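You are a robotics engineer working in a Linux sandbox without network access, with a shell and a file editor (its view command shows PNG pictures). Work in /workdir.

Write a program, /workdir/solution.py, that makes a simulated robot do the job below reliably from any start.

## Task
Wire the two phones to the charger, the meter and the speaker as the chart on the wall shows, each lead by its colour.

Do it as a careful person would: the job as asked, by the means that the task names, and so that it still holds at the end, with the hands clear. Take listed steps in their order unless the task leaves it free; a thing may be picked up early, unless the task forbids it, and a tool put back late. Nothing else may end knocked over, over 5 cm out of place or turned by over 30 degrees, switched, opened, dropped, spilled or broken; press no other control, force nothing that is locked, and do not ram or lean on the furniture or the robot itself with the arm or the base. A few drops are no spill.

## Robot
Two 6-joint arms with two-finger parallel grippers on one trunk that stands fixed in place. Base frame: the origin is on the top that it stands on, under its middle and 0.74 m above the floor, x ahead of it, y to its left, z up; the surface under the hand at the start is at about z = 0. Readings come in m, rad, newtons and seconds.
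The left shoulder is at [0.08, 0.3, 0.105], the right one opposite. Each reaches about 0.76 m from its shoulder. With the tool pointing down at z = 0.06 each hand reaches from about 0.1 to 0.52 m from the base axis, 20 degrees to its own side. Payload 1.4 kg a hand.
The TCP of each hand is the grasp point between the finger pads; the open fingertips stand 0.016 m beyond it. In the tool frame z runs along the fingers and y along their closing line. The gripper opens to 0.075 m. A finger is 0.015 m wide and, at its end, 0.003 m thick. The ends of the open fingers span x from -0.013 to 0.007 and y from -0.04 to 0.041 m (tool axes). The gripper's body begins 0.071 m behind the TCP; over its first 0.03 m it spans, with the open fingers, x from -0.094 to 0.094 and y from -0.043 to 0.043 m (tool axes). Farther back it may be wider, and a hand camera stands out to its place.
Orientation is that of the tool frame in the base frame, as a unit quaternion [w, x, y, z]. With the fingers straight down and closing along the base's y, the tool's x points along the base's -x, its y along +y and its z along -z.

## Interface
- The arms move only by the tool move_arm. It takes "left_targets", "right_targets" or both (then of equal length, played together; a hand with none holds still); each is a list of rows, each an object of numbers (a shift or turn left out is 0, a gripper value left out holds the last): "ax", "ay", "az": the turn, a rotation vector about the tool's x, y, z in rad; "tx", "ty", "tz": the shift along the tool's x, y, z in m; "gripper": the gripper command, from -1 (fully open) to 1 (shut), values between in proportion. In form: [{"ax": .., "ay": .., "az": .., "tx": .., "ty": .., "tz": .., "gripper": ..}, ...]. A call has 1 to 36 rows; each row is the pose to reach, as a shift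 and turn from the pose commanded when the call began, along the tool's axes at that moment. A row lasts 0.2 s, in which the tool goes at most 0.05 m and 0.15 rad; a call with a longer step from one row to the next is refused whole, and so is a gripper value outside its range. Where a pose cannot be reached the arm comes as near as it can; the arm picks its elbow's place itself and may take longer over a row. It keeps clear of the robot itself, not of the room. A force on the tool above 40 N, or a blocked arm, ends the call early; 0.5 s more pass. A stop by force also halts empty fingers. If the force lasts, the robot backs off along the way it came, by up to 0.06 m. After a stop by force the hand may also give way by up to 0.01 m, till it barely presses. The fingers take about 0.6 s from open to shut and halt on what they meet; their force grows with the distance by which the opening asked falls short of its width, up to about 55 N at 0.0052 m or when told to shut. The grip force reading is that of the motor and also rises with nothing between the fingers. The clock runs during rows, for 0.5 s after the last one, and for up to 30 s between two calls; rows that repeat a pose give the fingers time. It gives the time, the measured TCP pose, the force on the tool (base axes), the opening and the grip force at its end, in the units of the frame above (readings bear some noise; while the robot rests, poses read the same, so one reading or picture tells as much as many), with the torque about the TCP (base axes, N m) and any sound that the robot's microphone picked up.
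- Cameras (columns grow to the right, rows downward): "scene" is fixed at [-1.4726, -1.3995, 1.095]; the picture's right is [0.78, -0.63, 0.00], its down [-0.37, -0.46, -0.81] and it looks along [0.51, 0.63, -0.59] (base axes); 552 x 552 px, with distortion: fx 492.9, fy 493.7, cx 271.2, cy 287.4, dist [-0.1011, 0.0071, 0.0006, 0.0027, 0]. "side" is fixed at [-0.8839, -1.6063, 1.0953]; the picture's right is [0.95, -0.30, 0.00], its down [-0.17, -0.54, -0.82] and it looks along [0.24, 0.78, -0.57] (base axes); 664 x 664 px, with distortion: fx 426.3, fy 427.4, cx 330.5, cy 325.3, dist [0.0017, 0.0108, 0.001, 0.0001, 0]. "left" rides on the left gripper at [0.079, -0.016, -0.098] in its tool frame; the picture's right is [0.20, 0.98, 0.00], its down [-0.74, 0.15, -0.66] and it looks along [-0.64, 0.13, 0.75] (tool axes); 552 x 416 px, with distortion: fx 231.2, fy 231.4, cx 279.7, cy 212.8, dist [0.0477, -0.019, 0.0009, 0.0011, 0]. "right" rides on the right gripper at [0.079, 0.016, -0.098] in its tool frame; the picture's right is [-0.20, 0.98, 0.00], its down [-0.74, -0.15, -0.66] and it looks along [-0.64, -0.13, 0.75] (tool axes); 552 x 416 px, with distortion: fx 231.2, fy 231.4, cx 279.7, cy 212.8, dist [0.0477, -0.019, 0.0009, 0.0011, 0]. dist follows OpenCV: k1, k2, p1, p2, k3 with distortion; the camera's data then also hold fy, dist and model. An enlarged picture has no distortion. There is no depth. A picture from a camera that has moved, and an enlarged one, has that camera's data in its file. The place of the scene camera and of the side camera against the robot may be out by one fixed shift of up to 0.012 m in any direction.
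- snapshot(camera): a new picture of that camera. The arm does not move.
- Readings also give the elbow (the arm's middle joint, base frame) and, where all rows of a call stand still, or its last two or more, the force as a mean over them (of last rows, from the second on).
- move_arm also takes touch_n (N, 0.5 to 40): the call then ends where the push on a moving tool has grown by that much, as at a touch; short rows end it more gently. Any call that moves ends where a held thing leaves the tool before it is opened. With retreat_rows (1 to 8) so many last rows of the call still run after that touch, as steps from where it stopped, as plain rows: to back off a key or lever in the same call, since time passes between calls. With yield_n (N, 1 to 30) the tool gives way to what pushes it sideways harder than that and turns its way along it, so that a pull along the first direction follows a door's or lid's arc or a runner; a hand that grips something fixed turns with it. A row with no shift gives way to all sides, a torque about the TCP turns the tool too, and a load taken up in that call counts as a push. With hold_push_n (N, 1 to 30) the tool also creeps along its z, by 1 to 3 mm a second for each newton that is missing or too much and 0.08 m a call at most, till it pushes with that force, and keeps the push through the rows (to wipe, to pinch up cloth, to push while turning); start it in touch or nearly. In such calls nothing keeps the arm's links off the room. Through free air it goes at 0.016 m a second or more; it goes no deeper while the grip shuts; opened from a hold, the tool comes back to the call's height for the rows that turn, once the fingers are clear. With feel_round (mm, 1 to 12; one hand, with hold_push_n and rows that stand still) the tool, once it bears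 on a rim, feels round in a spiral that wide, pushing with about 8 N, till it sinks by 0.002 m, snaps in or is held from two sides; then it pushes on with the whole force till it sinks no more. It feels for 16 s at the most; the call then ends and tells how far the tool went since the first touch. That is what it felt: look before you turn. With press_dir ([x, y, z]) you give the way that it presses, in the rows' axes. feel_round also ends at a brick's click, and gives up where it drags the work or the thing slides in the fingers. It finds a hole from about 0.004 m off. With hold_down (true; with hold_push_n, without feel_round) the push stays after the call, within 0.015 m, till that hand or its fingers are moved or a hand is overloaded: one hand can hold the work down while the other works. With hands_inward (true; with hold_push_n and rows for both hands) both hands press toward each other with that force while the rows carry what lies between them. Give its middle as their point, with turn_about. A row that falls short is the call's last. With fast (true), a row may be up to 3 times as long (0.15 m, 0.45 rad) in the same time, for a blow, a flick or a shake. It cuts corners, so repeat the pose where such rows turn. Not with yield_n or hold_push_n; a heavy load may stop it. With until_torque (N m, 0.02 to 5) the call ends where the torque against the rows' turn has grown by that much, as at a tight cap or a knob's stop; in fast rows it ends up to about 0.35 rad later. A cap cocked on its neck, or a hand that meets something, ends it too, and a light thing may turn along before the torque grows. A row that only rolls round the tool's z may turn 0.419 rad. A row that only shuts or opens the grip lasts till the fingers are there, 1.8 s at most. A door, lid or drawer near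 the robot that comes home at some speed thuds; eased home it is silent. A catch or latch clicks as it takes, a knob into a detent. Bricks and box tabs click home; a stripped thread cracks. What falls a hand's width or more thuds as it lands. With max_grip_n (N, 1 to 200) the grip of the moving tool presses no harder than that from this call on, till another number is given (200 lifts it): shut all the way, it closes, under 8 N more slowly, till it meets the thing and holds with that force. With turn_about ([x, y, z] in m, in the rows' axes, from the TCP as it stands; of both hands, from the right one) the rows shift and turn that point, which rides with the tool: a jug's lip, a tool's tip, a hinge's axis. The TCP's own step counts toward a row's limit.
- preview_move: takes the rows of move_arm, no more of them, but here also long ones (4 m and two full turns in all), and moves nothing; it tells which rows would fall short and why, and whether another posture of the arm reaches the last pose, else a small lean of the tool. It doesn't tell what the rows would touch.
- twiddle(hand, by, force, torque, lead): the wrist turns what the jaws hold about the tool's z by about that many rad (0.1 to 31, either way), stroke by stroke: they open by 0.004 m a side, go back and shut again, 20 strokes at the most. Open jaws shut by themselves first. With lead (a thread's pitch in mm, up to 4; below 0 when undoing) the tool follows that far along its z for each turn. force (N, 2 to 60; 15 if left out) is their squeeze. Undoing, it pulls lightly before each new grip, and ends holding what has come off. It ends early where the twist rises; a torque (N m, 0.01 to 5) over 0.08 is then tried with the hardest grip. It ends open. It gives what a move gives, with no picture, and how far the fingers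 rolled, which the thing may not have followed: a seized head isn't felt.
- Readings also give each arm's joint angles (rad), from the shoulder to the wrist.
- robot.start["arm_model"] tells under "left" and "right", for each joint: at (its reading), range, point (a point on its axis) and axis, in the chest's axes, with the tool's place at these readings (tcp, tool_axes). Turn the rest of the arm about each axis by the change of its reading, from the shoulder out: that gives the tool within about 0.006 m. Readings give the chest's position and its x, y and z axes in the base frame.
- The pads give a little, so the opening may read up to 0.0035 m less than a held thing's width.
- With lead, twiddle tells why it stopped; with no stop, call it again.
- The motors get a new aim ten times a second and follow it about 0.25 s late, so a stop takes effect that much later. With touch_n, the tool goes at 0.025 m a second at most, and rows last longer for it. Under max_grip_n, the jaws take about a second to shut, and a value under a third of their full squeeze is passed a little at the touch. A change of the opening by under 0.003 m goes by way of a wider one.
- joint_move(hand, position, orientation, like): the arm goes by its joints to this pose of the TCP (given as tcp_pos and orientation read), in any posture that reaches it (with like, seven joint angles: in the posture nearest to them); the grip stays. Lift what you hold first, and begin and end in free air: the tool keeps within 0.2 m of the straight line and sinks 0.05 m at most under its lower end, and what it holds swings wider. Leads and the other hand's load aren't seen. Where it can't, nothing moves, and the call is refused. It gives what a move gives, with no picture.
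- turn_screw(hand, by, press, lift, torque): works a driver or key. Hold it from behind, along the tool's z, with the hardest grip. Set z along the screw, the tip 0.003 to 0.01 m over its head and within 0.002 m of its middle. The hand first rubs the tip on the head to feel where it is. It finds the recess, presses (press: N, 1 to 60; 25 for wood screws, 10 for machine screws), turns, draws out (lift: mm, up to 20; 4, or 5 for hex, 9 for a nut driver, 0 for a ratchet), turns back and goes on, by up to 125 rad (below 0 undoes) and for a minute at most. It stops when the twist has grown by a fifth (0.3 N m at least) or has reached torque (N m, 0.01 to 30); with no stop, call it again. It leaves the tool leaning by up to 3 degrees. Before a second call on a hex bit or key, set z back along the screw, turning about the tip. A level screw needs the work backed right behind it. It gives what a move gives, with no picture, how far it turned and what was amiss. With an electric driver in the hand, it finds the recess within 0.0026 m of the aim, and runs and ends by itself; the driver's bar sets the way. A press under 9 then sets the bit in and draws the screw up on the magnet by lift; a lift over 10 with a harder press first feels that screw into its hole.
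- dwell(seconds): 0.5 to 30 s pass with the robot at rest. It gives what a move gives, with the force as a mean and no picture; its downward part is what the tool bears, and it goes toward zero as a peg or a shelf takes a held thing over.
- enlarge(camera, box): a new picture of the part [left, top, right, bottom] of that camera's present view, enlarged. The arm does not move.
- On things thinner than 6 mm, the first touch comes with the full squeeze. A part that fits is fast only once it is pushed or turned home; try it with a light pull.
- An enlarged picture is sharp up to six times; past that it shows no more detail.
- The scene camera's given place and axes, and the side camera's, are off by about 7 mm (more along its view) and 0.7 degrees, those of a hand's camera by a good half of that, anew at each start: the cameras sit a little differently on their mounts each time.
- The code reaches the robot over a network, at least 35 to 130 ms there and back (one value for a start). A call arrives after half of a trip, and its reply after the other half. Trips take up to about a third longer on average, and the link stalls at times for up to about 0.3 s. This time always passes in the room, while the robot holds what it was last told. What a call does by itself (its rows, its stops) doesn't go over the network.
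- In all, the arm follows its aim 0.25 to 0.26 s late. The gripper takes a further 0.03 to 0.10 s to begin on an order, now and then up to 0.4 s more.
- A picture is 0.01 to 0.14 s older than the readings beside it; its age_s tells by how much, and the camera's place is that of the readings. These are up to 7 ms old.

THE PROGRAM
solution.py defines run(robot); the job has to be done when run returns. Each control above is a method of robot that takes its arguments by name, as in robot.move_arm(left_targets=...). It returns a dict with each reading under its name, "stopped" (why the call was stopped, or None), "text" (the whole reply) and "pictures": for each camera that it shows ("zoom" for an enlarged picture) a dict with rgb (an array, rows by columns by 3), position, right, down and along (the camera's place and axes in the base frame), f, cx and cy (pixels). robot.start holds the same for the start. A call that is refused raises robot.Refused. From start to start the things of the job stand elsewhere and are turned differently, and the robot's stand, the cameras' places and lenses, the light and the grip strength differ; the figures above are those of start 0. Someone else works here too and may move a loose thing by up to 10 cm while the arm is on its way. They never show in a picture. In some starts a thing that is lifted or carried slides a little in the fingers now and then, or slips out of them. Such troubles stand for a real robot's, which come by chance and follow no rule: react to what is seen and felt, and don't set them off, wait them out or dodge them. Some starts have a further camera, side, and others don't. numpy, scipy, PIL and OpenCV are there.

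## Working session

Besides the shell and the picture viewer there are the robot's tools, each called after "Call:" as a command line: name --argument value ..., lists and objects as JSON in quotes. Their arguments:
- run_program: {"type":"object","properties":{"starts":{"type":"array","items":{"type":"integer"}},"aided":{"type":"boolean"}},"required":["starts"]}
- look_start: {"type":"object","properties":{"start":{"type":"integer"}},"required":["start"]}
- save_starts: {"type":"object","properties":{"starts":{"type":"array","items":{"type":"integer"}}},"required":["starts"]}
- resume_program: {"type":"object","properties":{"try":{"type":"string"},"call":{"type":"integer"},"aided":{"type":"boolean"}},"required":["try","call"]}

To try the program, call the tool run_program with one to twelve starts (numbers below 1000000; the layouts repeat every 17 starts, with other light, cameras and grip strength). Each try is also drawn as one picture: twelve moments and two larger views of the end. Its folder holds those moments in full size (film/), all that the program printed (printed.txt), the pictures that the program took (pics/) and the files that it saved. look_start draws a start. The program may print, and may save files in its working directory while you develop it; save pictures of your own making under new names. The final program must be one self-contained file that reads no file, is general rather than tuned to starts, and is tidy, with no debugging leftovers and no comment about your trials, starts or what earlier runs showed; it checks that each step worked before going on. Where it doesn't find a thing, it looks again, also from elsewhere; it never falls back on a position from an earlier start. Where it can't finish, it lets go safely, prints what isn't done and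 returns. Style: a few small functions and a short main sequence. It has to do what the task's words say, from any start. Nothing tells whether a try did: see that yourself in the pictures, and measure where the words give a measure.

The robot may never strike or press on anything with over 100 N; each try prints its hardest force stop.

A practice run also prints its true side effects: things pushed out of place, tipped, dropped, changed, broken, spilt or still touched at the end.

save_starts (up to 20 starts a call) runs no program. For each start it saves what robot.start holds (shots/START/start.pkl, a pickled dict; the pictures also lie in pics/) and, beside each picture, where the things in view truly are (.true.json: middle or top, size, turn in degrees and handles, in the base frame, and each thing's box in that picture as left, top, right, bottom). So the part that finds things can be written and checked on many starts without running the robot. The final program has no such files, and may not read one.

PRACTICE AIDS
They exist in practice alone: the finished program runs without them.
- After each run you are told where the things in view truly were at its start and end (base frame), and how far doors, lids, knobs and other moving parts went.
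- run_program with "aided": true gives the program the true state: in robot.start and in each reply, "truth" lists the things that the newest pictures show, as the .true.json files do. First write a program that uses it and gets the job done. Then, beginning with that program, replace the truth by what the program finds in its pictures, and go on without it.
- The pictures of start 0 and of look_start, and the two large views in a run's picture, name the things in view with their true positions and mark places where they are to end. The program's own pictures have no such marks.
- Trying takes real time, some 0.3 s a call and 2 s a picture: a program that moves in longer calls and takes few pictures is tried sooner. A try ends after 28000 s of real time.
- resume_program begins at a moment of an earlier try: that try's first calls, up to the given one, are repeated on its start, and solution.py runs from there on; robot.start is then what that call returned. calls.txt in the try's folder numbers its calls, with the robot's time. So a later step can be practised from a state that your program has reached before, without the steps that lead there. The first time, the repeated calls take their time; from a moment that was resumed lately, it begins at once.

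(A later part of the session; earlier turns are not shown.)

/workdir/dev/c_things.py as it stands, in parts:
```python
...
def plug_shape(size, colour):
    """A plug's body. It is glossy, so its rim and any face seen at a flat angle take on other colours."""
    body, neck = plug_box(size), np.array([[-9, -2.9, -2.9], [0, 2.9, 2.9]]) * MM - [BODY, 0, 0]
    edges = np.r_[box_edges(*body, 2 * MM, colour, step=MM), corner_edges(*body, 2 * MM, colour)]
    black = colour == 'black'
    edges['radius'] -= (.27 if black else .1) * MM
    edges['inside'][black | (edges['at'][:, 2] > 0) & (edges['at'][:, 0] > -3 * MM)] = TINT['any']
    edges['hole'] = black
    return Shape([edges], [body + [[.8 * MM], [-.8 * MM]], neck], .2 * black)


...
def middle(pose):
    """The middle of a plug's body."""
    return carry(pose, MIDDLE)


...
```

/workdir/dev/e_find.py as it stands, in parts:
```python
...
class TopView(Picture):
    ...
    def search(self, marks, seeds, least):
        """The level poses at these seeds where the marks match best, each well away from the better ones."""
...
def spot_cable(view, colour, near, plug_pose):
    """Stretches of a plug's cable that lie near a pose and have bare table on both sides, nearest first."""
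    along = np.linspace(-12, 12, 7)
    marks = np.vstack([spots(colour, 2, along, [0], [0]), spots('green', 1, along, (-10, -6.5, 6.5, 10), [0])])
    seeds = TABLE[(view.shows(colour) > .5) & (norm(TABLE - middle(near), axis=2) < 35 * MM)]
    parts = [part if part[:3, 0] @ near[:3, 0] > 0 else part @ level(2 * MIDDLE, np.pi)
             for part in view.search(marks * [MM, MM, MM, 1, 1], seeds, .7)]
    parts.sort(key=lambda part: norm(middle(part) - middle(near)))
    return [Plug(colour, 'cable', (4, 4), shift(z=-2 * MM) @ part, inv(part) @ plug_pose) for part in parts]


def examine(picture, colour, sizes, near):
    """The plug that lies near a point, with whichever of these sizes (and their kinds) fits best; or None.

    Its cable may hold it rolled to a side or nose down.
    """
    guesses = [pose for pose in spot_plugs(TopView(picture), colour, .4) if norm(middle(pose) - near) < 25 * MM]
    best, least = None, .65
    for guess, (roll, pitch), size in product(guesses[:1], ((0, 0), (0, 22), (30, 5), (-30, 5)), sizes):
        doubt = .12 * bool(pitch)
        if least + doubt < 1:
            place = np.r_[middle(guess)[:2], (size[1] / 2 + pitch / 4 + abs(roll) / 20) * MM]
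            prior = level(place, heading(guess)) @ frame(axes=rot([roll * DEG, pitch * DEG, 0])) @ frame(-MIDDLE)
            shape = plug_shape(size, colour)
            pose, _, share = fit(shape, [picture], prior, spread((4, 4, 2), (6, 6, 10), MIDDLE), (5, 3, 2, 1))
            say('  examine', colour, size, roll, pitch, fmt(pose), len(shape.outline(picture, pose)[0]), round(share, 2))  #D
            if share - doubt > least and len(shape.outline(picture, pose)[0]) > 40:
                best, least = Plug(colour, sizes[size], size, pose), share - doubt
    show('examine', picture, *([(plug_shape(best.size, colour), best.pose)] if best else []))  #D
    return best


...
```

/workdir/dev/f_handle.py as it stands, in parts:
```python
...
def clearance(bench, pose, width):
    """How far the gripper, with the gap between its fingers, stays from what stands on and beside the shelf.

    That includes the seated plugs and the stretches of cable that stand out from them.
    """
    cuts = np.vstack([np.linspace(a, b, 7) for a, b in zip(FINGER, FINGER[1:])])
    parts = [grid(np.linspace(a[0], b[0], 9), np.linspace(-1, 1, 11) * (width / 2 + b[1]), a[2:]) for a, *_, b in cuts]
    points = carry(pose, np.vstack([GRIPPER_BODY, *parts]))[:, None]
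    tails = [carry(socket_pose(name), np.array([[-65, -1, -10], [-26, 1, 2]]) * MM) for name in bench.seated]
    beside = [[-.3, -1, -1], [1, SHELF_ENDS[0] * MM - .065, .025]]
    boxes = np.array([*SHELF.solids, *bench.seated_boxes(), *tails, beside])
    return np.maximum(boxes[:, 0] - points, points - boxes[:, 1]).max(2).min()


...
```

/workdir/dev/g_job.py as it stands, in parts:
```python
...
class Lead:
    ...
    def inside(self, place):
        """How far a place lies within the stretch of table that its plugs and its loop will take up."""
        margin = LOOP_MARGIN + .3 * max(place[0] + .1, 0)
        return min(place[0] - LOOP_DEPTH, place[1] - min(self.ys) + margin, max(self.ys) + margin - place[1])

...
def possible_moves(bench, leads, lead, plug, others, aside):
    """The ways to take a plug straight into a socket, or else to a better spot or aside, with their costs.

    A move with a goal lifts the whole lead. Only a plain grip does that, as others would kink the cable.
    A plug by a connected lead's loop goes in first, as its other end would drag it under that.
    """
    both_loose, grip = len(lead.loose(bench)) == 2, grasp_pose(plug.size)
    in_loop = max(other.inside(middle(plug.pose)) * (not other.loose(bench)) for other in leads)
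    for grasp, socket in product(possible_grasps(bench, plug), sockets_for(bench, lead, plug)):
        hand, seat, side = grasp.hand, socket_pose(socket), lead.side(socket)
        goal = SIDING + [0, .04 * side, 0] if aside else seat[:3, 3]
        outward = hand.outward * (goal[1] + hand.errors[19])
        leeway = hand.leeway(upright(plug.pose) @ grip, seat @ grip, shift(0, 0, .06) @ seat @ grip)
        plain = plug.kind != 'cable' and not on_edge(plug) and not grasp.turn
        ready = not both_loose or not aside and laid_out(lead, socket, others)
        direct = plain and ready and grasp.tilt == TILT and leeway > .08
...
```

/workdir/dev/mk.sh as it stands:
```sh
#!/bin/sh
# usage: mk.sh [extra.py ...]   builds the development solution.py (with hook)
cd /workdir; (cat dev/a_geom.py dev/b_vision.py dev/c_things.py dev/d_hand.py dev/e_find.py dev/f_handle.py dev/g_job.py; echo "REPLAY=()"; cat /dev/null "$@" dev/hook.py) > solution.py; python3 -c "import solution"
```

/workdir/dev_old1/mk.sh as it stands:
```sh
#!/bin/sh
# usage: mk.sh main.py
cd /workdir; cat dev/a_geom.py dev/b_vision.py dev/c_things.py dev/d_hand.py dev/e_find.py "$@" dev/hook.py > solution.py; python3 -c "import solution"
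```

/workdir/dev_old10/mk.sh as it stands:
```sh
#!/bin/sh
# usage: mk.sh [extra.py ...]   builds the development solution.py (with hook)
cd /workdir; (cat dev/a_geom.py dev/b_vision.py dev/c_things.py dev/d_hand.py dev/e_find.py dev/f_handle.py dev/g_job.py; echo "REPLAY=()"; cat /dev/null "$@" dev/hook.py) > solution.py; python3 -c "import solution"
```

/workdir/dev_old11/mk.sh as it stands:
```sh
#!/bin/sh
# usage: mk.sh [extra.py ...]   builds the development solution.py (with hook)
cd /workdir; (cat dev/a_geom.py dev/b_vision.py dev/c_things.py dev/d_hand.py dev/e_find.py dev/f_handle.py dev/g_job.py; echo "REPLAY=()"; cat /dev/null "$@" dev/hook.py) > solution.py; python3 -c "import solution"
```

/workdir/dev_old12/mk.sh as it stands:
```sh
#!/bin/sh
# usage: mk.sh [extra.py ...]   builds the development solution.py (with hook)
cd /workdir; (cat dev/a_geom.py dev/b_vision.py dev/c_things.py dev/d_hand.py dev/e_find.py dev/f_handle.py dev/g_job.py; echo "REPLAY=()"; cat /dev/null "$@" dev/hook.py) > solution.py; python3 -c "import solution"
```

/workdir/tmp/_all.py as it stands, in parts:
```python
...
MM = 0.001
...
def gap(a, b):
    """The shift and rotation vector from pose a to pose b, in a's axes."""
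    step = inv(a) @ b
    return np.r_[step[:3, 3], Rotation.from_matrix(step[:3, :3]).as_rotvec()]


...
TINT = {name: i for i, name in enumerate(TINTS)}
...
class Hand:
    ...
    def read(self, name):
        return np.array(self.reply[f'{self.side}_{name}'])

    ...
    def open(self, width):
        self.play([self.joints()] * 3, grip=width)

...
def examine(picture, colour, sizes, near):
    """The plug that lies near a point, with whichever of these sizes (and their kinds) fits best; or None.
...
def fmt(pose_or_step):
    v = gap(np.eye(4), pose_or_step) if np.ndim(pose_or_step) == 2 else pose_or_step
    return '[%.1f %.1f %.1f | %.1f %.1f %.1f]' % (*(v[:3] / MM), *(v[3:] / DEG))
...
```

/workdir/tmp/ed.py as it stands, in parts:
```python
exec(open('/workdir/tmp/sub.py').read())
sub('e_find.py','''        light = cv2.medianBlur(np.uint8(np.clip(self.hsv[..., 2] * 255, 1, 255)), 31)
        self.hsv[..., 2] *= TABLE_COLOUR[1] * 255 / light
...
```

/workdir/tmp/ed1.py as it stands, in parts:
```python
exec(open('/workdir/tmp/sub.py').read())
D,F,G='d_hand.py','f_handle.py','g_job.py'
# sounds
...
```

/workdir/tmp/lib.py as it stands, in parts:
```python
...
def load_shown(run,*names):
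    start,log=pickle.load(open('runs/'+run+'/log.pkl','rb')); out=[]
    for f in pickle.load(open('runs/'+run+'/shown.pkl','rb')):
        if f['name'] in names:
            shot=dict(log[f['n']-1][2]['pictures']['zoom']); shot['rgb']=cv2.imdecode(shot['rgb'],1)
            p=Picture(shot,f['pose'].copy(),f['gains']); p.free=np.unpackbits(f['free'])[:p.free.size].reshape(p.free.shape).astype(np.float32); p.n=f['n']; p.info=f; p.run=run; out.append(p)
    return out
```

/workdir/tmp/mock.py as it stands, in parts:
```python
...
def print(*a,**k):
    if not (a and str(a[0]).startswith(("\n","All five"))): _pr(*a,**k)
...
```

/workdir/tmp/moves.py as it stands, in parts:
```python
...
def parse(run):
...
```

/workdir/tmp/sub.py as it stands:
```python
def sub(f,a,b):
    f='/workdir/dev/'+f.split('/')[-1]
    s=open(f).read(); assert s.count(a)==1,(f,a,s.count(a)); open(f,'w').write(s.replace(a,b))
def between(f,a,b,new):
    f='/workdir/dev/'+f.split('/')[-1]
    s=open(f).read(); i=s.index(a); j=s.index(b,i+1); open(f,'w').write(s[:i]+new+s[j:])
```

```bash
cd /workdir; cp -r dev dev_old12b; python3 - <<'E'
exec(open('/workdir/tmp/sub.py').read())
sub('c_things.py',"""    black = colour == 'black'
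    edges['radius'] -= (.27 if black else .1) * MM
    edges['inside'][black | (edges['at'][:, 2] > 0) & (edges['at'][:, 0] > -3 * MM)] = TINT['any']
    edges['hole'] = black
""","""    black, brow = colour == 'black', (edges['at'][:, 2] > 0) & (edges['at'][:, 0] > -3 * MM)
    edges['radius'] -= (.27 if black else .1) * MM
    edges['inside'][black | brow] = TINT['any']
    edges['hole'] = black & ~brow
""")
sub('e_find.py',"""    best, least = None, .65
""","""    guesses.sort(key=lambda pose: norm(middle(pose) - near) > 9 * MM)
    best, least = None, .65
""")
sub('e_find.py',"""             for part in view.search(marks * [MM, MM, MM, 1, 1], seeds, .7)]
""","""             for part in view.search(marks * [MM, MM, MM, 1, 1], seeds, .7) if abs(part[:3, 0] @ near[:3, 0]) > .6]
""")
sub('f_handle.py',"[[-65, -1, -10]","[[-52, -1, -10]")
sub('g_job.py',"other.inside(middle(plug.pose)) *","other.inside(middle(plug.pose) + [.04, 0, 0]) *")
E
cat tmp/harv.log; cat tmp/irr.py; python3 tmp/irr.py 036 | cut -c1-260
```

```text
036_start210 132 581 72
exec(open('/workdir/tmp/moves.py').read())
COL=dict(zip(SOCKETS,('red','black','black','blue','red','blue','orange','orange','purple','purple')))
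import itertools
tot=0;bad=0
for (run,c),ms in itertools.groupby(M,key=lambda m:(m['run'],m['colour'])):
    ms=list(ms); tot+=1
    if not run.startswith(sys.argv[1]): continue
    res=[m['res'] for m in ms]
    if res in (['P'],['P','S','S']): continue
    bad+=1; print(run,c)
    for m in ms:
        v=gap(np.eye(4),m['pose']); e=Rotation.from_matrix(m['pose'][:3,:3]).as_euler('ZYX',degrees=True)
        print('   ',m['n'],m['side'][0],SOCKETS[m['socket']][2],m['size'],(v[:2]/MM).round().astype(int),e.round().astype(int),round(m['tilt']/DEG),round(m['turn']),'LIFT%s'%m['laid'][2:].astype(int) if 'laid' in m else 'dir' if m['direct'] else '',m['put'][[0,1,3]].astype(int) if 'put' in m else '',m['res'][:22])
print(tot,bad)
036_start204 red
    169 l 195 (11, 11) [-54 -14] [18  1 -1] 22 0 LIFT[40] [-120  130    0] P
    196 l 195 (11, 11) [-105  131] [-1  4  0] 40 0 dir  S
    233 l 2 (11, 11) [-110   40] [-49   1   1] 40 0 dir [-110  130    0] P
    247 l 2 (11, 11) [-83 114] [-22   2   0] 40 0 dir  S
036_start204 blue
    413 r 70 (13, 8) [ -74 -252] [-10   0   1] 22 0 LIFT[-10] [-170   40    0] P
    439 l -40 (16, 9) [-138   14] [-1  1  0] 40 0 dir  S
    472 r 70 (13, 8) [-119   67] [50  3 -3] 40 0 dir  !another lead lies acr
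    480 r 70 (13, 8) [-118   67] [50  3 -3] 40 0 dir  !another lead lies acr
    487 l 70 (4, 4) [-173    6] [50  0  0] 5 0  [-130   10   40] P
    501 r 70 (13, 8) [-121   37] [52  4 -3] 40 0 dir  S
036_start204 purple
    541 l -186 (16, 9) [-105  392] [-3  0  0] 22 0 LIFT[-160] [-200  -50    0] P
    567 r -263 (13, 8) [-171 -173] [-25   2   4] 22 0 LIFT[-210] [-120 -290    0] P
    594 r -186 (16, 9) [-115 -221] [21  1  0] 40 0 dir  S
    628 r -263 (13, 8) [ -90 -301] [-34   2   2] 40 0 dir  S
036_start212 red
    362 l 2 (11, 11) [-103   51] [-21   1  -1] 22 0 LIFT[130] [-130   10    0] P
    389 l 195 (11, 11) [-77 105] [4 1 9] 40 0 dir [-110  220    0] P
    404 l 195 (11, 11) [-94 223] [10  1  0] 40 0 dir  S
    438 l 2 (11, 11) [-114    8] [-56   1   0] 40 0 dir  S
036_start212 blue
    478 r 70 (13, 8) [ -28 -285] [8 1 0] 22 0 LIFT[-10] [-180   40    0] P
    504 l 70 (13, 8) [-127   22] [-7  2 -4] 40 0 dir  !one blue plug is no l
    512 l -40 (16, 9) [-127   -4] [-33  -1   2] 40 0 dir [-90 -20   0] P
    528 l 70 (13, 8) [-122   39] [41  1 -2] 40 0 dir  S
    562 l -40 (4, 4) [-110   75] [0 0 0] 5 0  [-140  -10  -80] PPOP
    575 l -40 (16, 9) [-83  -6] [-48   1   2] 40 0 dir  S
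    631 l 70 (13, 8) [-87  54] [74 12 -6] 22 0  [-140   40    0] P
    646 l 70 (13, 8) [-116   58] [48  7 -2] 40 0 dir  S
036_start213 black
    71 l 155 (10, 10) [-136  235] [ 37   2 -30] 22 0 LIFT[80] [-120  160    0] P
    98 l 155 (10, 10) [-104  160] [-12  -2   1] 40 0 dir  S
    132 l 97 (10, 10) [-97  64] [-35  -2   1] 40 0 dir [-120   80    0] !the black plug does n
    216 l 97 (10, 10) [-94  65] [-33   0  -2] 40 0 dir [-120   80    0] !the black plug does n
    304 l 97 (10, 10) [-93  65] [-32   0  -2] 40 0 dir  S
036_start216 orange
    99 l -82 (16, 9) [-135  152] [32 -2 13] 22 0   !one orange plug is no
    107 l -146 (8, 13) [-149   27] [-56   1  30] 22 0  [-130  -20  -40] P
    122 l -146 (13, 8) [-138    2] [-53   1 -56] 22 0 LIFT[-70] [-120 -130    0] P
    148 l -82 (16, 9) [-120  -78] [20  2  0] 22 0 LIFT[-150] [-120  -40    0] P
    175 l -82 (16, 9) [-102  -33] [25  3  0] 22 0 LIFT[-140] [-110  -90    0] P
    202 r -82 (16, 9) [-102  -87] [10  6  0] 40 0 dir  S
    232 l -146 (8, 13) [-112 -150] [-103    1   -1] 22 0  [-100  -30  -40] P
    247 l -146 (13, 8) [-110  -92] [-58   1   2] 40 0 dir  S
036_start216 red
    496 l 195 (4, 4) [-103   80] [-20   0   0] 5 0  [-110   40  -40] P
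    510 l 195 (11, 11) [-114   48] [-33   1   5] 22 0 LIFT[90] [-80 250   0] P
    537 l 195 (11, 11) [-69 250] [ 0 -2 -1] 40 0 dir  S
    569 l 2 (11, 11) [-77  93] [-31   2  -5] 40 0 dir  S
036_start217 red
    166 l 195 (11, 11) [-47 -50] [-85   0   2] 22 0 LIFT[40] [-130  220    0] P
    195 l 195 (11, 11) [-112  224] [12  0  0] 40 0 dir  S
    227 l 2 (11, 11) [-124   22] [-58   2   1] 40 0 dir [-110  120    0] P
    241 l 2 (11, 11) [-87 105] [-24   3   0] 40 0 dir  S
036_start219 blue
    283 r 70 (13, 8) [ -50 -268] [-30   1   1] 22 0 LIFT[-10] [-180   40    0] P
    309 l -40 (16, 9) [-146   14] [0 2 0] 40 0 dir  S
    348 r 70 (13, 8) [-125   69] [55  2 -2] 40 0 dir  !another lead lies acr
    356 r 70 (13, 8) [-125   69] [55  2 -1] 40 0 dir  !another lead lies acr
    363 l 70 (4, 4) [-190  -15] [60  0  0] 5 0  [-120   10   40] P
    377 r 70 (13, 8) [-131   57] [58  2 -2] 40 0 dir  S
036_start233 blue
    370 l 70 (13, 8) [-121   26] [ 52   0 -11] 22 0 LIFT[-20] [-120   70    0] P
    397 l -40 (16, 9) [-125  -30] [-36   2  -1] 40 0 dir  S
    429 r 70 (13, 8) [-109   67] [91 13 -6] 40 0  [-120   10    0] P
    445 l 70 (13, 8) [-82  28] [36 13 -2] 40 0 dir  S
277 11
```

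```bash
cd /workdir; cat > tmp/t_ex.py <<'E'
exec(open('/workdir/tmp/lib.py').read())
say=lambda *a:None; show=lambda *a:None
for run in sys.argv[2:]:
    for p in load_shown(run,'examine'):
        a=p.info['args']
        if sys.argv[1]!='all' and a['colour']!=sys.argv[1]: continue
        b=examine(p,a['colour'],a['sizes'],a['near'])
        old=p.info['poses']
        if bool(b)!=bool(old): print(run,p.n,a['colour'],'old',bool(old),'new',bool(b))
        elif b:
            g=gap(old[0],b.pose)
            print(run,p.n,a['colour'],fmt(g),'<<<' if norm(g[:3])>.001 else '') if norm(g[:3])>.0004 or sys.argv[1]!='all' else None
E
cat tmp/harv.log; python3 tmp/t_ex.py black 036_start212 036_start213 036_start210 036_start204
```

```text
036_start210 132 581 72
036_start204 162 679 95
036_start212 69 black [0.0 0.0 -0.0 | 0.1 -0.1 0.0] 
036_start212 70 black [-0.0 -0.0 0.0 | 0.0 -0.1 -0.0] 
036_start212 72 black [-0.0 -0.0 0.0 | 0.0 -0.0 -0.0] 
036_start212 96 black [-0.0 -0.0 0.0 | 0.0 -0.0 -0.0] 
036_start212 97 black [0.0 -0.0 -0.0 | 0.0 0.0 -0.0] 
036_start212 99 black [0.0 -0.0 0.0 | 0.0 -0.1 -0.0] 
036_start212 131 black [0.0 0.0 -0.0 | 0.1 0.1 0.0] 
036_start212 133 black [0.0 -0.0 0.0 | 0.0 -0.1 -0.0] 
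036_start213 70 black [-0.0 0.1 0.1 | -0.2 -0.0 0.0] 
036_start213 71 black [0.1 1.9 -0.1 | 42.0 -2.2 -0.1] <<<
036_start213 73 black [0.0 -0.0 0.0 | -0.0 -0.1 -0.0] 
036_start213 97 black [0.1 0.0 -0.1 | -0.0 -0.3 -0.1] 
036_start213 98 black [0.0 -0.0 0.0 | 0.0 -0.0 -0.0] 
036_start213 100 black [0.0 -0.0 0.0 | 0.0 -0.0 -0.0] 
036_start213 132 black [-0.0 -0.0 0.0 | -0.0 -0.0 -0.0] 
036_start213 134 black [0.0 0.0 0.0 | 0.0 -0.0 0.0] 
036_start213 216 black [-0.0 -0.0 0.0 | 0.0 -0.0 -0.0] 
036_start213 218 black [0.0 0.0 -0.0 | 0.0 -0.1 -0.0] 
036_start213 304 black [-0.0 -0.0 0.0 | 0.0 -0.0 -0.0] 
036_start213 306 black [-0.0 -0.0 0.0 | 0.0 -0.0 -0.0] 
036_start210 69 black [-0.0 -0.0 0.1 | -0.1 -0.0 -0.0] 
036_start210 70 black [-0.0 0.0 0.0 | -0.0 -0.0 0.0] 
036_start210 72 black [-0.0 -0.0 0.0 | -0.0 -0.0 -0.0] 
036_start210 96 black [-0.0 -0.0 0.1 | -0.0 0.0 0.0] 
036_start210 97 black [-0.0 -0.0 0.0 | -0.0 -0.0 -0.0] 
036_start210 99 black [-0.0 -0.0 0.0 | -0.1 -0.0 -0.0] 
036_start210 131 black [0.0 -0.0 0.0 | -0.0 -0.0 -0.0] 
036_start210 133 black [-0.0 -0.0 0.0 | -0.0 -0.0 -0.0] 
036_start204 69 black [-0.5 -0.3 0.8 | -0.7 0.6 0.0] <<<
036_start204 70 black [-0.0 0.0 0.0 | 0.0 -0.0 0.0] 
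036_start204 72 black [-0.0 -0.0 0.0 | 0.0 -0.0 -0.0] 
036_start204 96 black [0.0 0.0 0.0 | 0.0 -0.0 -0.0] 
036_start204 97 black [-0.0 -0.0 0.0 | 0.0 0.0 -0.0] 
036_start204 99 black [0.0 -0.0 0.0 | 0.0 -0.0 -0.0] 
036_start204 127 black [0.0 -0.0 0.0 | -0.0 -0.1 -0.0] 
036_start204 129 black [0.0 -0.0 0.0 | -0.0 -0.0 -0.0] 
```

```bash
cd /workdir; pkill xargs; pkill -f harv2; sh dev/mk.sh; python3 -c "import ast;ast.parse(open('solution.py').read())"
```

```text
(no output)
```

Call:
run_program --starts '[238,239,240,241,242,243,245,246,248,249,250,254]'

```text
start 238: the program ran to its end; ended at 979 s after 636 calls; force stops 0; side effects: none; picture: runs/037_start238/film.png
truly, at the start (base frame, m): black lead middle [0.278, 0.228, 0.002]; black plug middle [0.386, 0.232, 0.005], turned -102.0 degrees; black plug middle [0.374, 0.179, 0.005], turned -102.0 degrees; orange lead middle [0.263, 0.038, 0.002]; orange plug middle [0.35, 0.099, 0.005], turned -70.0 degrees; red lead middle [0.308, -0.079, 0.003]; red plug middle [0.413, -0.07, 0.006], turned -72.0 degrees; purple lead middle [0.187, -0.07, 0.002]; purple plug middle [0.288, -0.037, 0.005], turned -86.0 degrees; purple plug middle [0.29, -0.091, 0.004], turned -86.0 degrees; blue lead middle [0.271, -0.258, 0.002]; blue plug middle [0.375, -0.25, 0.004], turned -101.0 degrees; blue plug middle [0.367, -0.303, 0.005], turned -101.0 degrees; pink phone middle [0.531, -0.263, 0.038], turned -90.0 degrees; test speaker middle [0.499, 0.175, 0.066], turned -90.0 degrees; red swivel cap middle [0.308, -0.38, 0.007], turned -90.0 degrees
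truly, at the end (base frame, m): black lead middle [0.352, 0.124, 0.021]; black plug middle [0.454, 0.155, 0.046], turned -90.0 degrees; black plug middle [0.454, 0.097, 0.038], turned -90.0 degrees; orange lead middle [0.364, -0.125, 0.025]; orange plug middle [0.452, -0.082, 0.046], turned 90.0 degrees; orange plug middle [0.45, -0.146, 0.046], turned 90.0 degrees; red lead middle [0.361, 0.096, 0.027]; purple lead middle [0.352, -0.223, 0.022]; purple plug middle [0.452, -0.186, 0.046], turned -90.0 degrees; purple plug middle [0.45, -0.263, 0.038], turned -90.0 degrees; blue lead middle [0.353, 0.017, 0.022]; blue plug middle [0.45, 0.07, 0.038], turned -90.0 degrees; blue plug middle [0.452, -0.04, 0.046], turned -90.0 degrees; purple swivel cap middle [0.308, -0.428, 0.007], turned -90.0 degrees; blue swivel cap middle [0.26, -0.428, 0.007], turned -90.0 degrees; red swivel cap middle [0.308, -0.38, 0.007], turned -90.0 degrees
                                                                                                                                                                                                                                                                                                                                                                                                                                                                                                                                                                                                                                                                                                                                                                                                                                                                                                                                                                                                                                                                                                                                                                                                                                                                                                                                                                                                                                                                                                          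                                                                                                                                                                                                                                                                                                                                                                                                                                                                                                                                                                                                                                                                                                                                                                                                                                                                                                                                                                                                                                                                                        .

start 239: the program ran to its end; ended at 797 s after 574 calls; force stops 0; side effects: none; picture: runs/037_start239/film.png
truly, at the start (base frame, m): black lead middle [0.18, 0.291, 0.002]; black plug middle [0.288, 0.297, 0.005], turned -101.0 degrees; black plug middle [0.278, 0.244, 0.005], turned -101.0 degrees; orange lead middle [0.27, 0.152, 0.004]; orange plug middle [0.357, 0.213, 0.005], turned -70.0 degrees; orange plug middle [0.374, 0.162, 0.004], turned -70.0 degrees; red lead middle [0.252, 0.093, 0.002]; red plug middle [0.358, 0.1, 0.006], turned -101.0 degrees; red plug middle [0.348, 0.047, 0.006], turned -101.0 degrees; purple lead middle [0.254, -0.025, 0.002]; purple plug middle [0.359, -0.037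, 0.005], turned -111.0 degrees; purple plug middle [0.339, -0.087, 0.004], turned -111.0 degrees; blue lead middle [0.254, -0.23, 0.002]; blue plug middle [0.342, -0.172, 0.004], turned -72.0 degrees; blue plug middle [0.36, -0.223, 0.005], turned -72.0 degrees; test speaker middle [0.499, 0.275, 0.066], turned -90.0 degrees
truly, at the end (base frame, m): black lead middle [0.352, 0.225, 0.021]; black plug middle [0.454, 0.255, 0.046], turned -90.0 degrees; black plug middle [0.454, 0.197, 0.038], turned -90.0 degrees; orange lead middle [0.353, -0.014, 0.024]; orange plug middle [0.452, 0.018, 0.046], turned -90.0 degrees; orange plug middle [0.45, -0.046, 0.046], turned -90.0 degrees; red lead middle [0.361, 0.198, 0.027]; red plug middle [0.452, 0.295, 0.046], turned -90.0 degrees; red plug middle [0.452, 0.102, 0.046], turned -90.0 degrees; purple lead middle [0.352, -0.122, 0.022]; purple plug middle [0.452, -0.086, 0.046], turned -90.0 degrees; purple plug middle [0.45, -0.163, 0.038], turned -90.0 degrees; blue lead middle [0.353, 0.116, 0.022]; blue plug middle [0.45, 0.169, 0.038], turned -90.0 degrees; blue plug middle [0.452, 0.06, 0.046], turned -90.0 degrees; orange swivel cap middle [0.26, -0.376, 0.007], turned -90.0 degrees
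                                                                                                                                                                                                                                                                                                                                                                                                                                                                                                                                                                                                                                                                                                                                                                                                                                                                                                                                                                                                                                                                                                                                                                                                                                                                                                                                                                                                                                                                                                                                                                                                                                                                                                                                                                                                                                                                                                                                                                                                                                                                                                                                                                                                                                                                                                                                                                                                                                                                                                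                                                                                                  .

start 240: the program ran to its end; ended at 864 s after 593 calls; force stops 0; side effects: none; picture: runs/037_start240/film.png
truly, at the start (base frame, m): black lead middle [0.298, 0.386, 0.002]; black plug middle [0.404, 0.365, 0.005], turned -116.0 degrees; black plug middle [0.381, 0.316, 0.005], turned -116.0 degrees; orange lead middle [0.307, 0.206, 0.002]; orange plug middle [0.406, 0.244, 0.005], turned -84.0 degrees; orange plug middle [0.411, 0.19, 0.004], turned -84.0 degrees; red lead middle [0.241, 0.119, 0.002]; red plug middle [0.348, 0.123, 0.006], turned -103.0 degrees; red plug middle [0.336, 0.07, 0.006], turned -103.0 degrees; purple lead middle [0.292, 0.038, 0.002]; purple plug middle [0.4, 0.031, 0.005], turned -114.0 degrees; purple plug middle [0.377, -0.018, 0.004], turned -114.0 degrees; blue lead middle [0.206, -0.087, 0.002]; test speaker middle [0.499, 0.325, 0.066], turned -90.0 degrees; lock knob middle [0.365, -0.33, 0.009], turned -90.0 degrees; guide disc middle [0.46, -0.285, 0.009], turned -90.0 degrees
truly, at the end (base frame, m): black lead middle [0.352, 0.278, 0.021]; black plug middle [0.454, 0.305, 0.046], turned -90.0 degrees; black plug middle [0.454, 0.247, 0.038], turned -90.0 degrees; orange lead middle [0.352, 0.036, 0.024]; orange plug middle [0.452, 0.068, 0.046], turned -90.0 degrees; orange plug middle [0.45, 0.003, 0.046], turned -89.0 degrees; red lead middle [0.361, 0.249, 0.027]; red plug middle [0.452, 0.345, 0.046], turned -90.0 degrees; red plug middle [0.452, 0.152, 0.046], turned -90.0 degrees; purple lead middle [0.352, -0.081, 0.022]; purple plug middle [0.451, -0.036, 0.046], turned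 -89.0 degrees; purple plug middle [0.45, -0.113, 0.038], turned -90.0 degrees; blue lead middle [0.353, 0.166, 0.022]; blue plug middle [0.45, 0.22, 0.038], turned -90.0 degrees; orange swivel cap middle [0.26, -0.326, 0.007], turned -90.0 degrees; green swivel cap middle [0.308, -0.326, 0.007], turned -90.0 degrees
                                                                                                                                                                                                                                                                                                                                                                                                                                                                                                                                                                                                                                                                                                                                                                                                                                                                                                                                                                                                                                                                                                                                                                                                                                                                                                                                                                                                                                                                                                                                                                                                                                                                                                                                                                                                                                                                                                                                                                                                                                                                                                                                                                 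                                                                                                                                                                                                                                                                                                                                                                                                                                 .

start 241: the program ran to its end; ended at 883 s after 608 calls; force stops 0; side effects: none; picture: runs/037_start241/film.png
truly, at the start (base frame, m): black lead middle [0.277, 0.187, 0.002]; black plug middle [0.368, 0.224, 0.005], turned -67.0 degrees; black plug middle [0.389, 0.174, 0.005], turned -67.0 degrees; orange lead middle [0.217, 0.134, 0.002]; orange plug middle [0.322, 0.138, 0.005], turned -103.0 degrees; orange plug middle [0.309, 0.085, 0.004], turned -103.0 degrees; red lead middle [0.293, 0.033, 0.002]; red plug middle [0.393, 0.067, 0.006], turned -86.0 degrees; red plug middle [0.397, 0.014, 0.006], turned -86.0 degrees; purple lead middle [0.289, -0.091, 0.002]; purple plug middle [0.392, -0.07, 0.005], turned -93.0 degrees; purple plug middle [0.388, -0.124, 0.004], turned -93.0 degrees; blue lead middle [0.216, -0.229, 0.002]; blue plug middle [0.297, -0.163, 0.004], turned -66.0 degrees; blue plug middle [0.32, -0.212, 0.005], turned -66.0 degrees; test speaker middle [0.499, 0.225, 0.066], turned -90.0 degrees
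truly, at the end (base frame, m): black lead middle [0.411, 0.228, 0.024]; black plug middle [0.454, 0.205, 0.046], turned -90.0 degrees; black plug middle [0.454, 0.147, 0.037], turned -90.0 degrees; orange lead middle [0.353, -0.063, 0.024]; orange plug middle [0.452, -0.032, 0.046], turned -90.0 degrees; orange plug middle [0.45, -0.096, 0.046], turned -90.0 degrees; red lead middle [0.362, 0.149, 0.023]; red plug middle [0.452, 0.245, 0.046], turned -90.0 degrees; red plug middle [0.452, 0.052, 0.046], turned -91.0 degrees; purple lead middle [0.352, -0.172, 0.022]; purple plug middle [0.451, -0.136, 0.046], turned -90.0 degrees; purple plug middle [0.45, -0.213, 0.038], turned -90.0 degrees; blue lead middle [0.353, 0.067, 0.022]; blue plug middle [0.45, 0.12, 0.037], turned -90.0 degrees; blue plug middle [0.452, 0.01, 0.046], turned -90.0 degrees; orange swivel cap middle [0.26, -0.426, 0.007], turned -90.0 degrees
                                                                                                                                                                                                                                                                                                                                                                                                                                                                                                                                                                                                                                                                                                                                                                                                                                                                                                                                                                                                                                                                                                                                                                                                                                                                                                                                                                                                                                                                                                                       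                                                                                                                                                                                                                                                                                                                                                                                                                                                                                                                                                                                                                                                                                                                                                                                                                                                                                                                                                                                                                                                                           .

start 242: the program ran to its end; ended at 833 s after 594 calls; force stops 0; side effects: none; picture: runs/037_start242/film.png
truly, at the start (base frame, m): black lead middle [0.182, 0.202, 0.002]; black plug middle [0.282, 0.245, 0.005], turned -81.0 degrees; black plug middle [0.29, 0.192, 0.005], turned -81.0 degrees; orange lead middle [0.283, 0.109, 0.002]; orange plug middle [0.374, 0.164, 0.005], turned -74.0 degrees; orange plug middle [0.387, 0.111, 0.004], turned -74.0 degrees; red lead middle [0.237, 0.015, 0.002]; red plug middle [0.34, 0.041, 0.006], turned -90.0 degrees; red plug middle [0.34, -0.013, 0.006], turned -90.0 degrees; purple lead middle [0.276, -0.109, 0.003]; purple plug middle [0.375, -0.069, 0.005], turned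 -84.0 degrees; purple plug middle [0.38, -0.123, 0.004], turned -84.0 degrees; blue lead middle [0.197, -0.127, 0.002]; blue plug middle [0.3, -0.107, 0.004], turned -94.0 degrees; blue plug middle [0.297, -0.161, 0.005], turned -94.0 degrees; test speaker middle [0.499, 0.225, 0.066], turned -90.0 degrees
truly, at the end (base frame, m): black lead middle [0.351, 0.177, 0.021]; black plug middle [0.453, 0.205, 0.046], turned -90.0 degrees; black plug middle [0.454, 0.147, 0.038], turned -90.0 degrees; orange lead middle [0.353, -0.062, 0.024]; orange plug middle [0.452, -0.032, 0.046], turned -90.0 degrees; orange plug middle [0.45, -0.096, 0.046], turned -90.0 degrees; red lead middle [0.36, 0.149, 0.027]; red plug middle [0.45, 0.245, 0.046], turned -89.0 degrees; red plug middle [0.452, 0.052, 0.046], turned -90.0 degrees; purple lead middle [0.352, -0.172, 0.022]; purple plug middle [0.451, -0.136, 0.046], turned -90.0 degrees; purple plug middle [0.45, -0.213, 0.038], turned -90.0 degrees; blue lead middle [0.353, 0.069, 0.022]; blue plug middle [0.45, 0.12, 0.038], turned -90.0 degrees; blue plug middle [0.452, 0.01, 0.046], turned -90.0 degrees; orange swivel cap middle [0.26, -0.426, 0.007], turned -90.0 degrees
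                                                                                                                                                                                                                                                                                                                                                                                                                                                                                                                                                                                                                                                                                                                                                                                                                                                                                                                                                                                                                                                                                                                                                                                                                                                                                                                                                                                                                                                                                                                                                                                                                                                                                                                                                                                                                                                                                                                                                                                                                                                                                                                                                                                                                                                                                                                                                                                                                                                                                                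                                                                                                  .

start 243: the program ran to its end; ended at 831 s after 578 calls; force stops 0; side effects: none; picture: runs/037_start243/film.png
truly, at the start (base frame, m): black lead middle [0.286, 0.201, 0.002]; black plug middle [0.392, 0.18, 0.005], turned -115.0 degrees; black plug middle [0.369, 0.132, 0.005], turned -115.0 degrees; orange lead middle [0.29, 0.037, 0.002]; orange plug middle [0.372, 0.078, 0.005], turned -58.0 degrees; red lead middle [0.234, -0.022, 0.002]; red plug middle [0.339, -0.01, 0.006], turned -98.0 degrees; red plug middle [0.332, -0.063, 0.006], turned -98.0 degrees; purple lead middle [0.304, -0.177, 0.002]; purple plug middle [0.4, -0.143, 0.005], turned -77.0 degrees; purple plug middle [0.411, -0.196, 0.004], turned -77.0 degrees; blue lead middle [0.205, -0.24, 0.002]; blue plug middle [0.306, -0.271, 0.005], turned -92.0 degrees; pink phone middle [0.531, -0.263, 0.038], turned -90.0 degrees; test speaker middle [0.499, 0.175, 0.066], turned -90.0 degrees; red swivel cap middle [0.308, -0.38, 0.007], turned -90.0 degrees
truly, at the end (base frame, m): black lead middle [0.352, 0.126, 0.021]; black plug middle [0.454, 0.155, 0.046], turned -90.0 degrees; black plug middle [0.454, 0.097, 0.037], turned -90.0 degrees; orange lead middle [0.359, -0.087, 0.024]; orange plug middle [0.452, -0.082, 0.046], turned -90.0 degrees; orange plug middle [0.45, -0.146, 0.046], turned -90.0 degrees; red lead middle [0.361, 0.099, 0.027]; red plug middle [0.452, 0.195, 0.046], turned -90.0 degrees; red plug middle [0.452, 0.002, 0.046], turned -90.0 degrees; purple lead middle [0.354, -0.21, 0.022]; purple plug middle [0.452, -0.186, 0.046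], turned -90.0 degrees; purple plug middle [0.45, -0.263, 0.038], turned -90.0 degrees; blue lead middle [0.353, 0.018, 0.022]; blue plug middle [0.452, -0.04, 0.046], turned -90.0 degrees; blue swivel cap middle [0.26, -0.428, 0.007], turned -90.0 degrees; yellow swivel cap middle [0.26, -0.38, 0.007], turned -90.0 degrees
                                                                                                                                                                                                                                                                                                                                                                                                                                                                                                                                                                                                                                                                                                                                                                                                                                                                                                                                                                                                                                                                                                                                                                                                                                                                                                                                                                                                                                                                                                                                                                                                                                                                                                                                                                                                                                                                                                                                                                                                                                                                                                                                                         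                                                                                                                                                                                                                                                                                                                                                                                                                                         .

start 245: the program ran to its end; ended at 941 s after 625 calls; force stops 0; side effects: none; picture: runs/037_start245/film.png
truly, at the start (base frame, m): black lead middle [0.193, 0.275, 0.003]; black plug middle [0.301, 0.287, 0.005], turned -99.0 degrees; orange lead middle [0.299, 0.226, 0.002]; orange plug middle [0.404, 0.235, 0.005], turned -100.0 degrees; orange plug middle [0.394, 0.182, 0.004], turned -100.0 degrees; red lead middle [0.283, 0.055, 0.003]; red plug middle [0.365, 0.121, 0.006], turned -68.0 degrees; red plug middle [0.39, 0.072, 0.006], turned -67.0 degrees; purple lead middle [0.26, 0.03, 0.003]; purple plug middle [0.362, 0.013, 0.005], turned -112.0 degrees; purple plug middle [0.342, -0.037, 0.004], turned -111.0 degrees; blue lead middle [0.285, -0.111, 0.002]; blue plug middle [0.387, -0.089, 0.004], turned -93.0 degrees; blue plug middle [0.385, -0.143, 0.005], turned -93.0 degrees; test speaker middle [0.499, 0.325, 0.066], turned -90.0 degrees; lock knob middle [0.365, -0.33, 0.009], turned -90.0 degrees
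truly, at the end (base frame, m): black lead middle [0.352, 0.274, 0.02]; black plug middle [0.454, 0.305, 0.046], turned -90.0 degrees; orange lead middle [0.353, 0.036, 0.024]; orange plug middle [0.452, 0.068, 0.046], turned -90.0 degrees; orange plug middle [0.45, 0.004, 0.046], turned -90.0 degrees; red lead middle [0.361, 0.248, 0.026]; red plug middle [0.452, 0.345, 0.046], turned -90.0 degrees; red plug middle [0.452, 0.152, 0.046], turned -90.0 degrees; purple lead middle [0.352, -0.071, 0.022]; purple plug middle [0.451, -0.036, 0.046], turned -90.0 degrees; purple plug middle [0.45, -0.113, 0.038], turned -90.0 degrees; blue lead middle [0.353, 0.167, 0.023]; green swivel cap middle [0.308, -0.326, 0.007], turned -90.0 degrees; lock knob middle [0.365, -0.33, 0.009], turned -90.0 degrees; green bit middle [0.27, -0.585, 0.031], turned -90.0 degrees; purple swivel cap middle [0.308, -0.278, 0.007], turned -90.0 degrees
                                                                                                                                                                                                                                                                                                                                                                                                                                                                                                                                                                                                                                                                                                                                                                                                                                                                                                                                                                                                                                                                                                                                                                                                                                                                                                                                                                                                                                                                                                                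                                                                                                                                                                                                                                                                                                                                                                                                                                                                                                                                                                                                                                                                                                                                                                                                                                                                                                                                                                                                                                                                                  .

start 246: the program ran to its end; ended at 1044 s after 735 calls; force stops 0; side effects: none; picture: runs/037_start246/film.png
truly, at the start (base frame, m): black lead middle [0.283, 0.241, 0.002]; black plug middle [0.388, 0.266, 0.005], turned -91.0 degrees; black plug middle [0.387, 0.212, 0.005], turned -91.0 degrees; orange lead middle [0.271, 0.151, 0.002]; orange plug middle [0.376, 0.166, 0.005], turned -97.0 degrees; orange plug middle [0.369, 0.112, 0.004], turned -97.0 degrees; red lead middle [0.291, -0.025, 0.003]; red plug middle [0.386, 0.023, 0.006], turned -78.0 degrees; red plug middle [0.397, -0.029, 0.006], turned -79.0 degrees; purple lead middle [0.286, -0.079, 0.003]; purple plug middle [0.389, -0.099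, 0.005], turned -108.0 degrees; purple plug middle [0.369, -0.138, 0.004], turned -112.0 degrees; blue lead middle [0.325, -0.278, 0.002]; blue plug middle [0.421, -0.237, 0.004], turned -82.0 degrees; blue plug middle [0.43, -0.291, 0.005], turned -82.0 degrees; test speaker middle [0.499, 0.225, 0.066], turned -90.0 degrees
truly, at the end (base frame, m): black lead middle [0.352, 0.178, 0.021]; black plug middle [0.454, 0.205, 0.046], turned -90.0 degrees; black plug middle [0.453, 0.147, 0.037], turned -90.0 degrees; orange lead middle [0.353, -0.063, 0.024]; orange plug middle [0.452, -0.032, 0.046], turned -90.0 degrees; orange plug middle [0.45, -0.096, 0.046], turned -90.0 degrees; red lead middle [0.361, 0.149, 0.027]; red plug middle [0.452, 0.245, 0.046], turned -89.0 degrees; red plug middle [0.452, 0.052, 0.046], turned -90.0 degrees; purple lead middle [0.352, -0.173, 0.022]; purple plug middle [0.451, -0.136, 0.046], turned -90.0 degrees; purple plug middle [0.45, -0.213, 0.038], turned -90.0 degrees; blue lead middle [0.369, 0.069, 0.025]; blue plug middle [0.449, 0.119, 0.037], turned 90.0 degrees; blue plug middle [0.452, 0.01, 0.046], turned 90.0 degrees; orange swivel cap middle [0.26, -0.426, 0.007], turned -90.0 degrees
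                                                                                                                                                                                                                                                                                                                                                                                                                                                                                                                                                                                                                                                                                                                                                                                                                                                                                                                                                                                                                                                                                                                                                                                                                                                                                                                                                                                                                                                                                                                                                                                                                                                                                                                                                                                                                                                                                                                                                                                                                                                                                                                                                                                                                                                                                                                                                                                                                                                                                                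                                                                                                  .

start 248: the program ran to its end; ended at 832 s after 593 calls; force stops 0; side effects: none; picture: runs/037_start248/film.png
truly, at the start (base frame, m): black lead middle [0.259, 0.362, 0.002]; black plug middle [0.361, 0.4, 0.005], turned -84.0 degrees; black plug middle [0.367, 0.347, 0.005], turned -84.0 degrees; orange lead middle [0.255, 0.258, 0.002]; orange plug middle [0.36, 0.266, 0.005], turned -101.0 degrees; orange plug middle [0.349, 0.213, 0.004], turned -101.0 degrees; red lead middle [0.199, 0.143, 0.002]; purple lead middle [0.265, -0.02, 0.002]; blue lead middle [0.188, -0.046, 0.003]; blue plug middle [0.259, -0.125, 0.005], turned -123.0 degrees; test speaker middle [0.449, 0.325, 0.066], turned -90.0 degrees; guide disc middle [0.41, -0.285, 0.009], turned -90.0 degrees; white phone middle [0.481, 0.228, 0.038], turned -90.0 degrees; lock knob middle [0.315, -0.33, 0.009], turned -90.0 degrees; bench charger middle [0.459, 0.11, 0.052], turned -90.0 degrees; pink phone middle [0.481, -0.113, 0.038], turned -90.0 degrees
truly, at the end (base frame, m): black lead middle [0.303, 0.28, 0.02]; black plug middle [0.404, 0.305, 0.046], turned -90.0 degrees; black plug middle [0.404, 0.247, 0.038], turned -90.0 degrees; orange lead middle [0.303, 0.037, 0.024]; orange plug middle [0.402, 0.068, 0.046], turned -90.0 degrees; orange plug middle [0.4, 0.004, 0.046], turned -90.0 degrees; red lead middle [0.311, 0.248, 0.026]; red plug middle [0.402, 0.345, 0.046], turned -89.0 degrees; purple lead middle [0.302, -0.073, 0.022]; purple plug middle [0.4, -0.113, 0.037], turned -90.0 degrees; blue lead middle [0.303, 0.165, 0.022]; lock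 knob middle [0.315, -0.33, 0.009], turned -90.0 degrees; orange bit middle [0.264, -0.585, 0.031], turned -90.0 degrees; red bit middle [0.308, -0.585, 0.031], turned -90.0 degrees; green bit middle [0.22, -0.585, 0.031], turned -90.0 degrees; test speaker middle [0.449, 0.325, 0.066], turned -90.0 degrees
                                                                                                                                                                                                                                                                                                                                                                                                                                                                                                                                                                                                                                                                                                                                                                                                                                                                                                                                                                                                                                                                                                                                                                                                                                                                                                                                                                                                                                                                                                                                                                                                                                                                                                                                                                                                                                                                                                                                                                                                                                                                                                                                                                           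                                                                                                                                                                                                                                                                                                                                                                                                                       .

start 249: the program ran to its end; ended at 846 s after 600 calls; force stops 0; side effects: none; picture: runs/037_start249/film.png
truly, at the start (base frame, m): black lead middle [0.209, 0.402, 0.002]; black plug middle [0.317, 0.411, 0.005], turned -99.0 degrees; black plug middle [0.308, 0.358, 0.005], turned -99.0 degrees; orange lead middle [0.217, 0.273, 0.002]; orange plug middle [0.322, 0.29, 0.005], turned -95.0 degrees; orange plug middle [0.315, 0.237, 0.004], turned -95.0 degrees; red lead middle [0.188, 0.113, 0.003]; purple lead middle [0.206, 0.041, 0.003]; purple plug middle [0.306, 0.063, 0.005], turned -92.0 degrees; blue lead middle [0.204, -0.116, 0.002]; test speaker middle [0.449, 0.375, 0.066], turned -90.0 degrees; white phone middle [0.481, 0.278, 0.038], turned -90.0 degrees; guide disc middle [0.41, -0.235, 0.009], turned -90.0 degrees; lock knob middle [0.315, -0.28, 0.009], turned -90.0 degrees; bench charger middle [0.459, 0.16, 0.052], turned -90.0 degrees; screwdriver set leaflet middle [0.581, -0.4, 0.133], turned -90.0 degrees
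truly, at the end (base frame, m): black lead middle [0.302, 0.323, 0.021]; black plug middle [0.404, 0.355, 0.046], turned -90.0 degrees; black plug middle [0.404, 0.297, 0.037], turned -90.0 degrees; orange lead middle [0.303, 0.088, 0.024]; orange plug middle [0.402, 0.118, 0.046], turned -90.0 degrees; orange plug middle [0.4, 0.054, 0.046], turned -90.0 degrees; red lead middle [0.311, 0.3, 0.026]; purple lead middle [0.302, -0.021, 0.022]; purple plug middle [0.402, 0.014, 0.046], turned -90.0 degrees; blue lead middle [0.303, 0.216, 0.022]; orange bit middle [0.264, -0.535, 0.031], turned -90.0 degrees; red bit middle [0.308, -0.535, 0.031], turned -90.0 degrees; green bit middle [0.22, -0.535, 0.031], turned -90.0 degrees; blue bit middle [0.352, -0.535, 0.031], turned -90.0 degrees; lock knob middle [0.315, -0.28, 0.009], turned -90.0 degrees; test speaker middle [0.449, 0.375, 0.066], turned -90.0 degrees
                                                                                                                                                                                                                                                                                                                                                                                                                                                                                                                                                                                                                                                                                                                                                                                                                                                                                                                                                                                                                                                                                                                                                                                                                                                                                                                                                                                                                                                                                                                               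                                                                                                                                                                                                                                                                                                                                                                                                                                                                                                                                                                                                                                                                                                                                                                                                                                                                                                                                                                                                                                                                   .

start 250: the program ran to its end; ended at 1076 s after 750 calls; force stops 0; side effects: none; picture: runs/037_start250/film.png
truly, at the start (base frame, m): black lead middle [0.227, 0.231, 0.002]; black plug middle [0.316, 0.272, 0.005], turned -66.0 degrees; black plug middle [0.341, 0.226, 0.005], turned -62.0 degrees; orange lead middle [0.186, 0.21, 0.006]; orange plug middle [0.269, 0.245, 0.007], turned 123.0 degrees; orange plug middle [0.256, 0.138, 0.011], turned 37.0 degrees; red lead middle [0.24, 0.166, 0.004]; red plug middle [0.339, 0.163, 0.006], turned -108.0 degrees; red plug middle [0.338, 0.117, 0.006], turned -109.0 degrees; purple lead middle [0.157, 0.004, 0.003]; purple plug middle [0.254, 0.057, 0.005], turned -74.0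 degrees; purple plug middle [0.257, 0.004, 0.004], turned -75.0 degrees; blue lead middle [0.106, -0.069, 0.003]; blue plug middle [0.205, -0.069, 0.004], turned -104.0 degrees; blue plug middle [0.203, -0.118, 0.005], turned -104.0 degrees; test speaker middle [0.449, 0.275, 0.066], turned -90.0 degrees
truly, at the end (base frame, m): black lead middle [0.307, 0.253, 0.021]; black plug middle [0.404, 0.255, 0.046], turned -90.0 degrees; black plug middle [0.404, 0.197, 0.037], turned -90.0 degrees; orange lead middle [0.383, -0.026, 0.07]; orange plug middle [0.401, 0.018, 0.046], turned 90.0 degrees; orange plug middle [0.4, -0.046, 0.046], turned -90.0 degrees; red lead middle [0.31, 0.203, 0.026]; red plug middle [0.402, 0.295, 0.046], turned -90.0 degrees; red plug middle [0.401, 0.103, 0.046], turned -94.0 degrees; purple lead middle [0.302, -0.122, 0.022]; purple plug middle [0.402, -0.086, 0.046], turned -90.0 degrees; purple plug middle [0.4, -0.163, 0.038], turned -90.0 degrees; blue lead middle [0.304, 0.111, 0.019]; blue plug middle [0.4, 0.17, 0.038], turned -90.0 degrees; blue plug middle [0.402, 0.06, 0.046], turned -90.0 degrees; green swivel cap middle [0.258, -0.376, 0.007], turned -90.0 degrees
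                                                                                                                                                                                                                                                                                                                                                                                                                                                                                                                                                                                                                                                                                                                                                                                                                                                                                                                                                                                                                                                                                                                                                                                                                                                                                                                                                                                                                                                                                                                                                                                                                                                                                                                                                                                                                                                                                                                                                                                                                                                                                                                                                                                                                                                                                                                                                                                                                                                                                                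                                                                                                  .

start 254: the program ran to its end; ended at 903 s after 632 calls; force stops 0; side effects: none; picture: runs/037_start254/film.png
truly, at the start (base frame, m): black lead middle [0.305, 0.296, 0.002]; black plug middle [0.407, 0.261, 0.005], turned -124.0 degrees; black plug middle [0.377, 0.216, 0.005], turned -124.0 degrees; orange lead middle [0.267, 0.128, 0.002]; orange plug middle [0.373, 0.131, 0.005], turned -103.0 degrees; orange plug middle [0.36, 0.079, 0.004], turned -103.0 degrees; red lead middle [0.255, -0.077, 0.003]; purple lead middle [0.317, -0.104, 0.003]; purple plug middle [0.412, -0.06, 0.005], turned -81.0 degrees; purple plug middle [0.421, -0.113, 0.004], turned -81.0 degrees; blue lead middle [0.275, -0.286, 0.002]; blue plug middle [0.366, -0.243, 0.004], turned -72.0 degrees; blue plug middle [0.384, -0.294, 0.005], turned -72.0 degrees; test speaker middle [0.499, 0.225, 0.066], turned -90.0 degrees; red swivel cap middle [0.308, -0.33, 0.007], turned -90.0 degrees; guide disc middle [0.46, -0.385, 0.009], turned -90.0 degrees
truly, at the end (base frame, m): black lead middle [0.352, 0.177, 0.02]; black plug middle [0.454, 0.205, 0.046], turned -90.0 degrees; black plug middle [0.454, 0.147, 0.038], turned -90.0 degrees; orange lead middle [0.353, -0.063, 0.024]; orange plug middle [0.452, -0.032, 0.046], turned -90.0 degrees; orange plug middle [0.45, -0.095, 0.046], turned -90.0 degrees; red lead middle [0.361, 0.149, 0.026]; red plug middle [0.452, 0.245, 0.046], turned -90.0 degrees; purple lead middle [0.352, -0.176, 0.022]; purple plug middle [0.452, -0.136, 0.046], turned -90.0 degrees; purple plug middle [0.45, -0.213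, 0.038], turned -90.0 degrees; blue lead middle [0.354, 0.075, 0.023]; blue plug middle [0.45, 0.12, 0.037], turned -90.0 degrees; blue plug middle [0.452, 0.01, 0.046], turned -90.0 degrees; orange swivel cap middle [0.26, -0.426, 0.007], turned -90.0 degrees; blue swivel cap middle [0.26, -0.378, 0.007], turned -90.0 degrees
                                                                                                                                                                                                                                                                                                                                                                                                                                                                                                                                                                                                                                                                                                                                                                                                                                                                                                                                                                                                                                                                                                                                                                                                                                                                                                                                                                                                                                                                                                                                                                                                                                                                                                                                                                                                                                                                                                                                                                                                                                                                                                                                                      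                                                                                                                                                                                                                                                                                                                                                                                                                                            .
```

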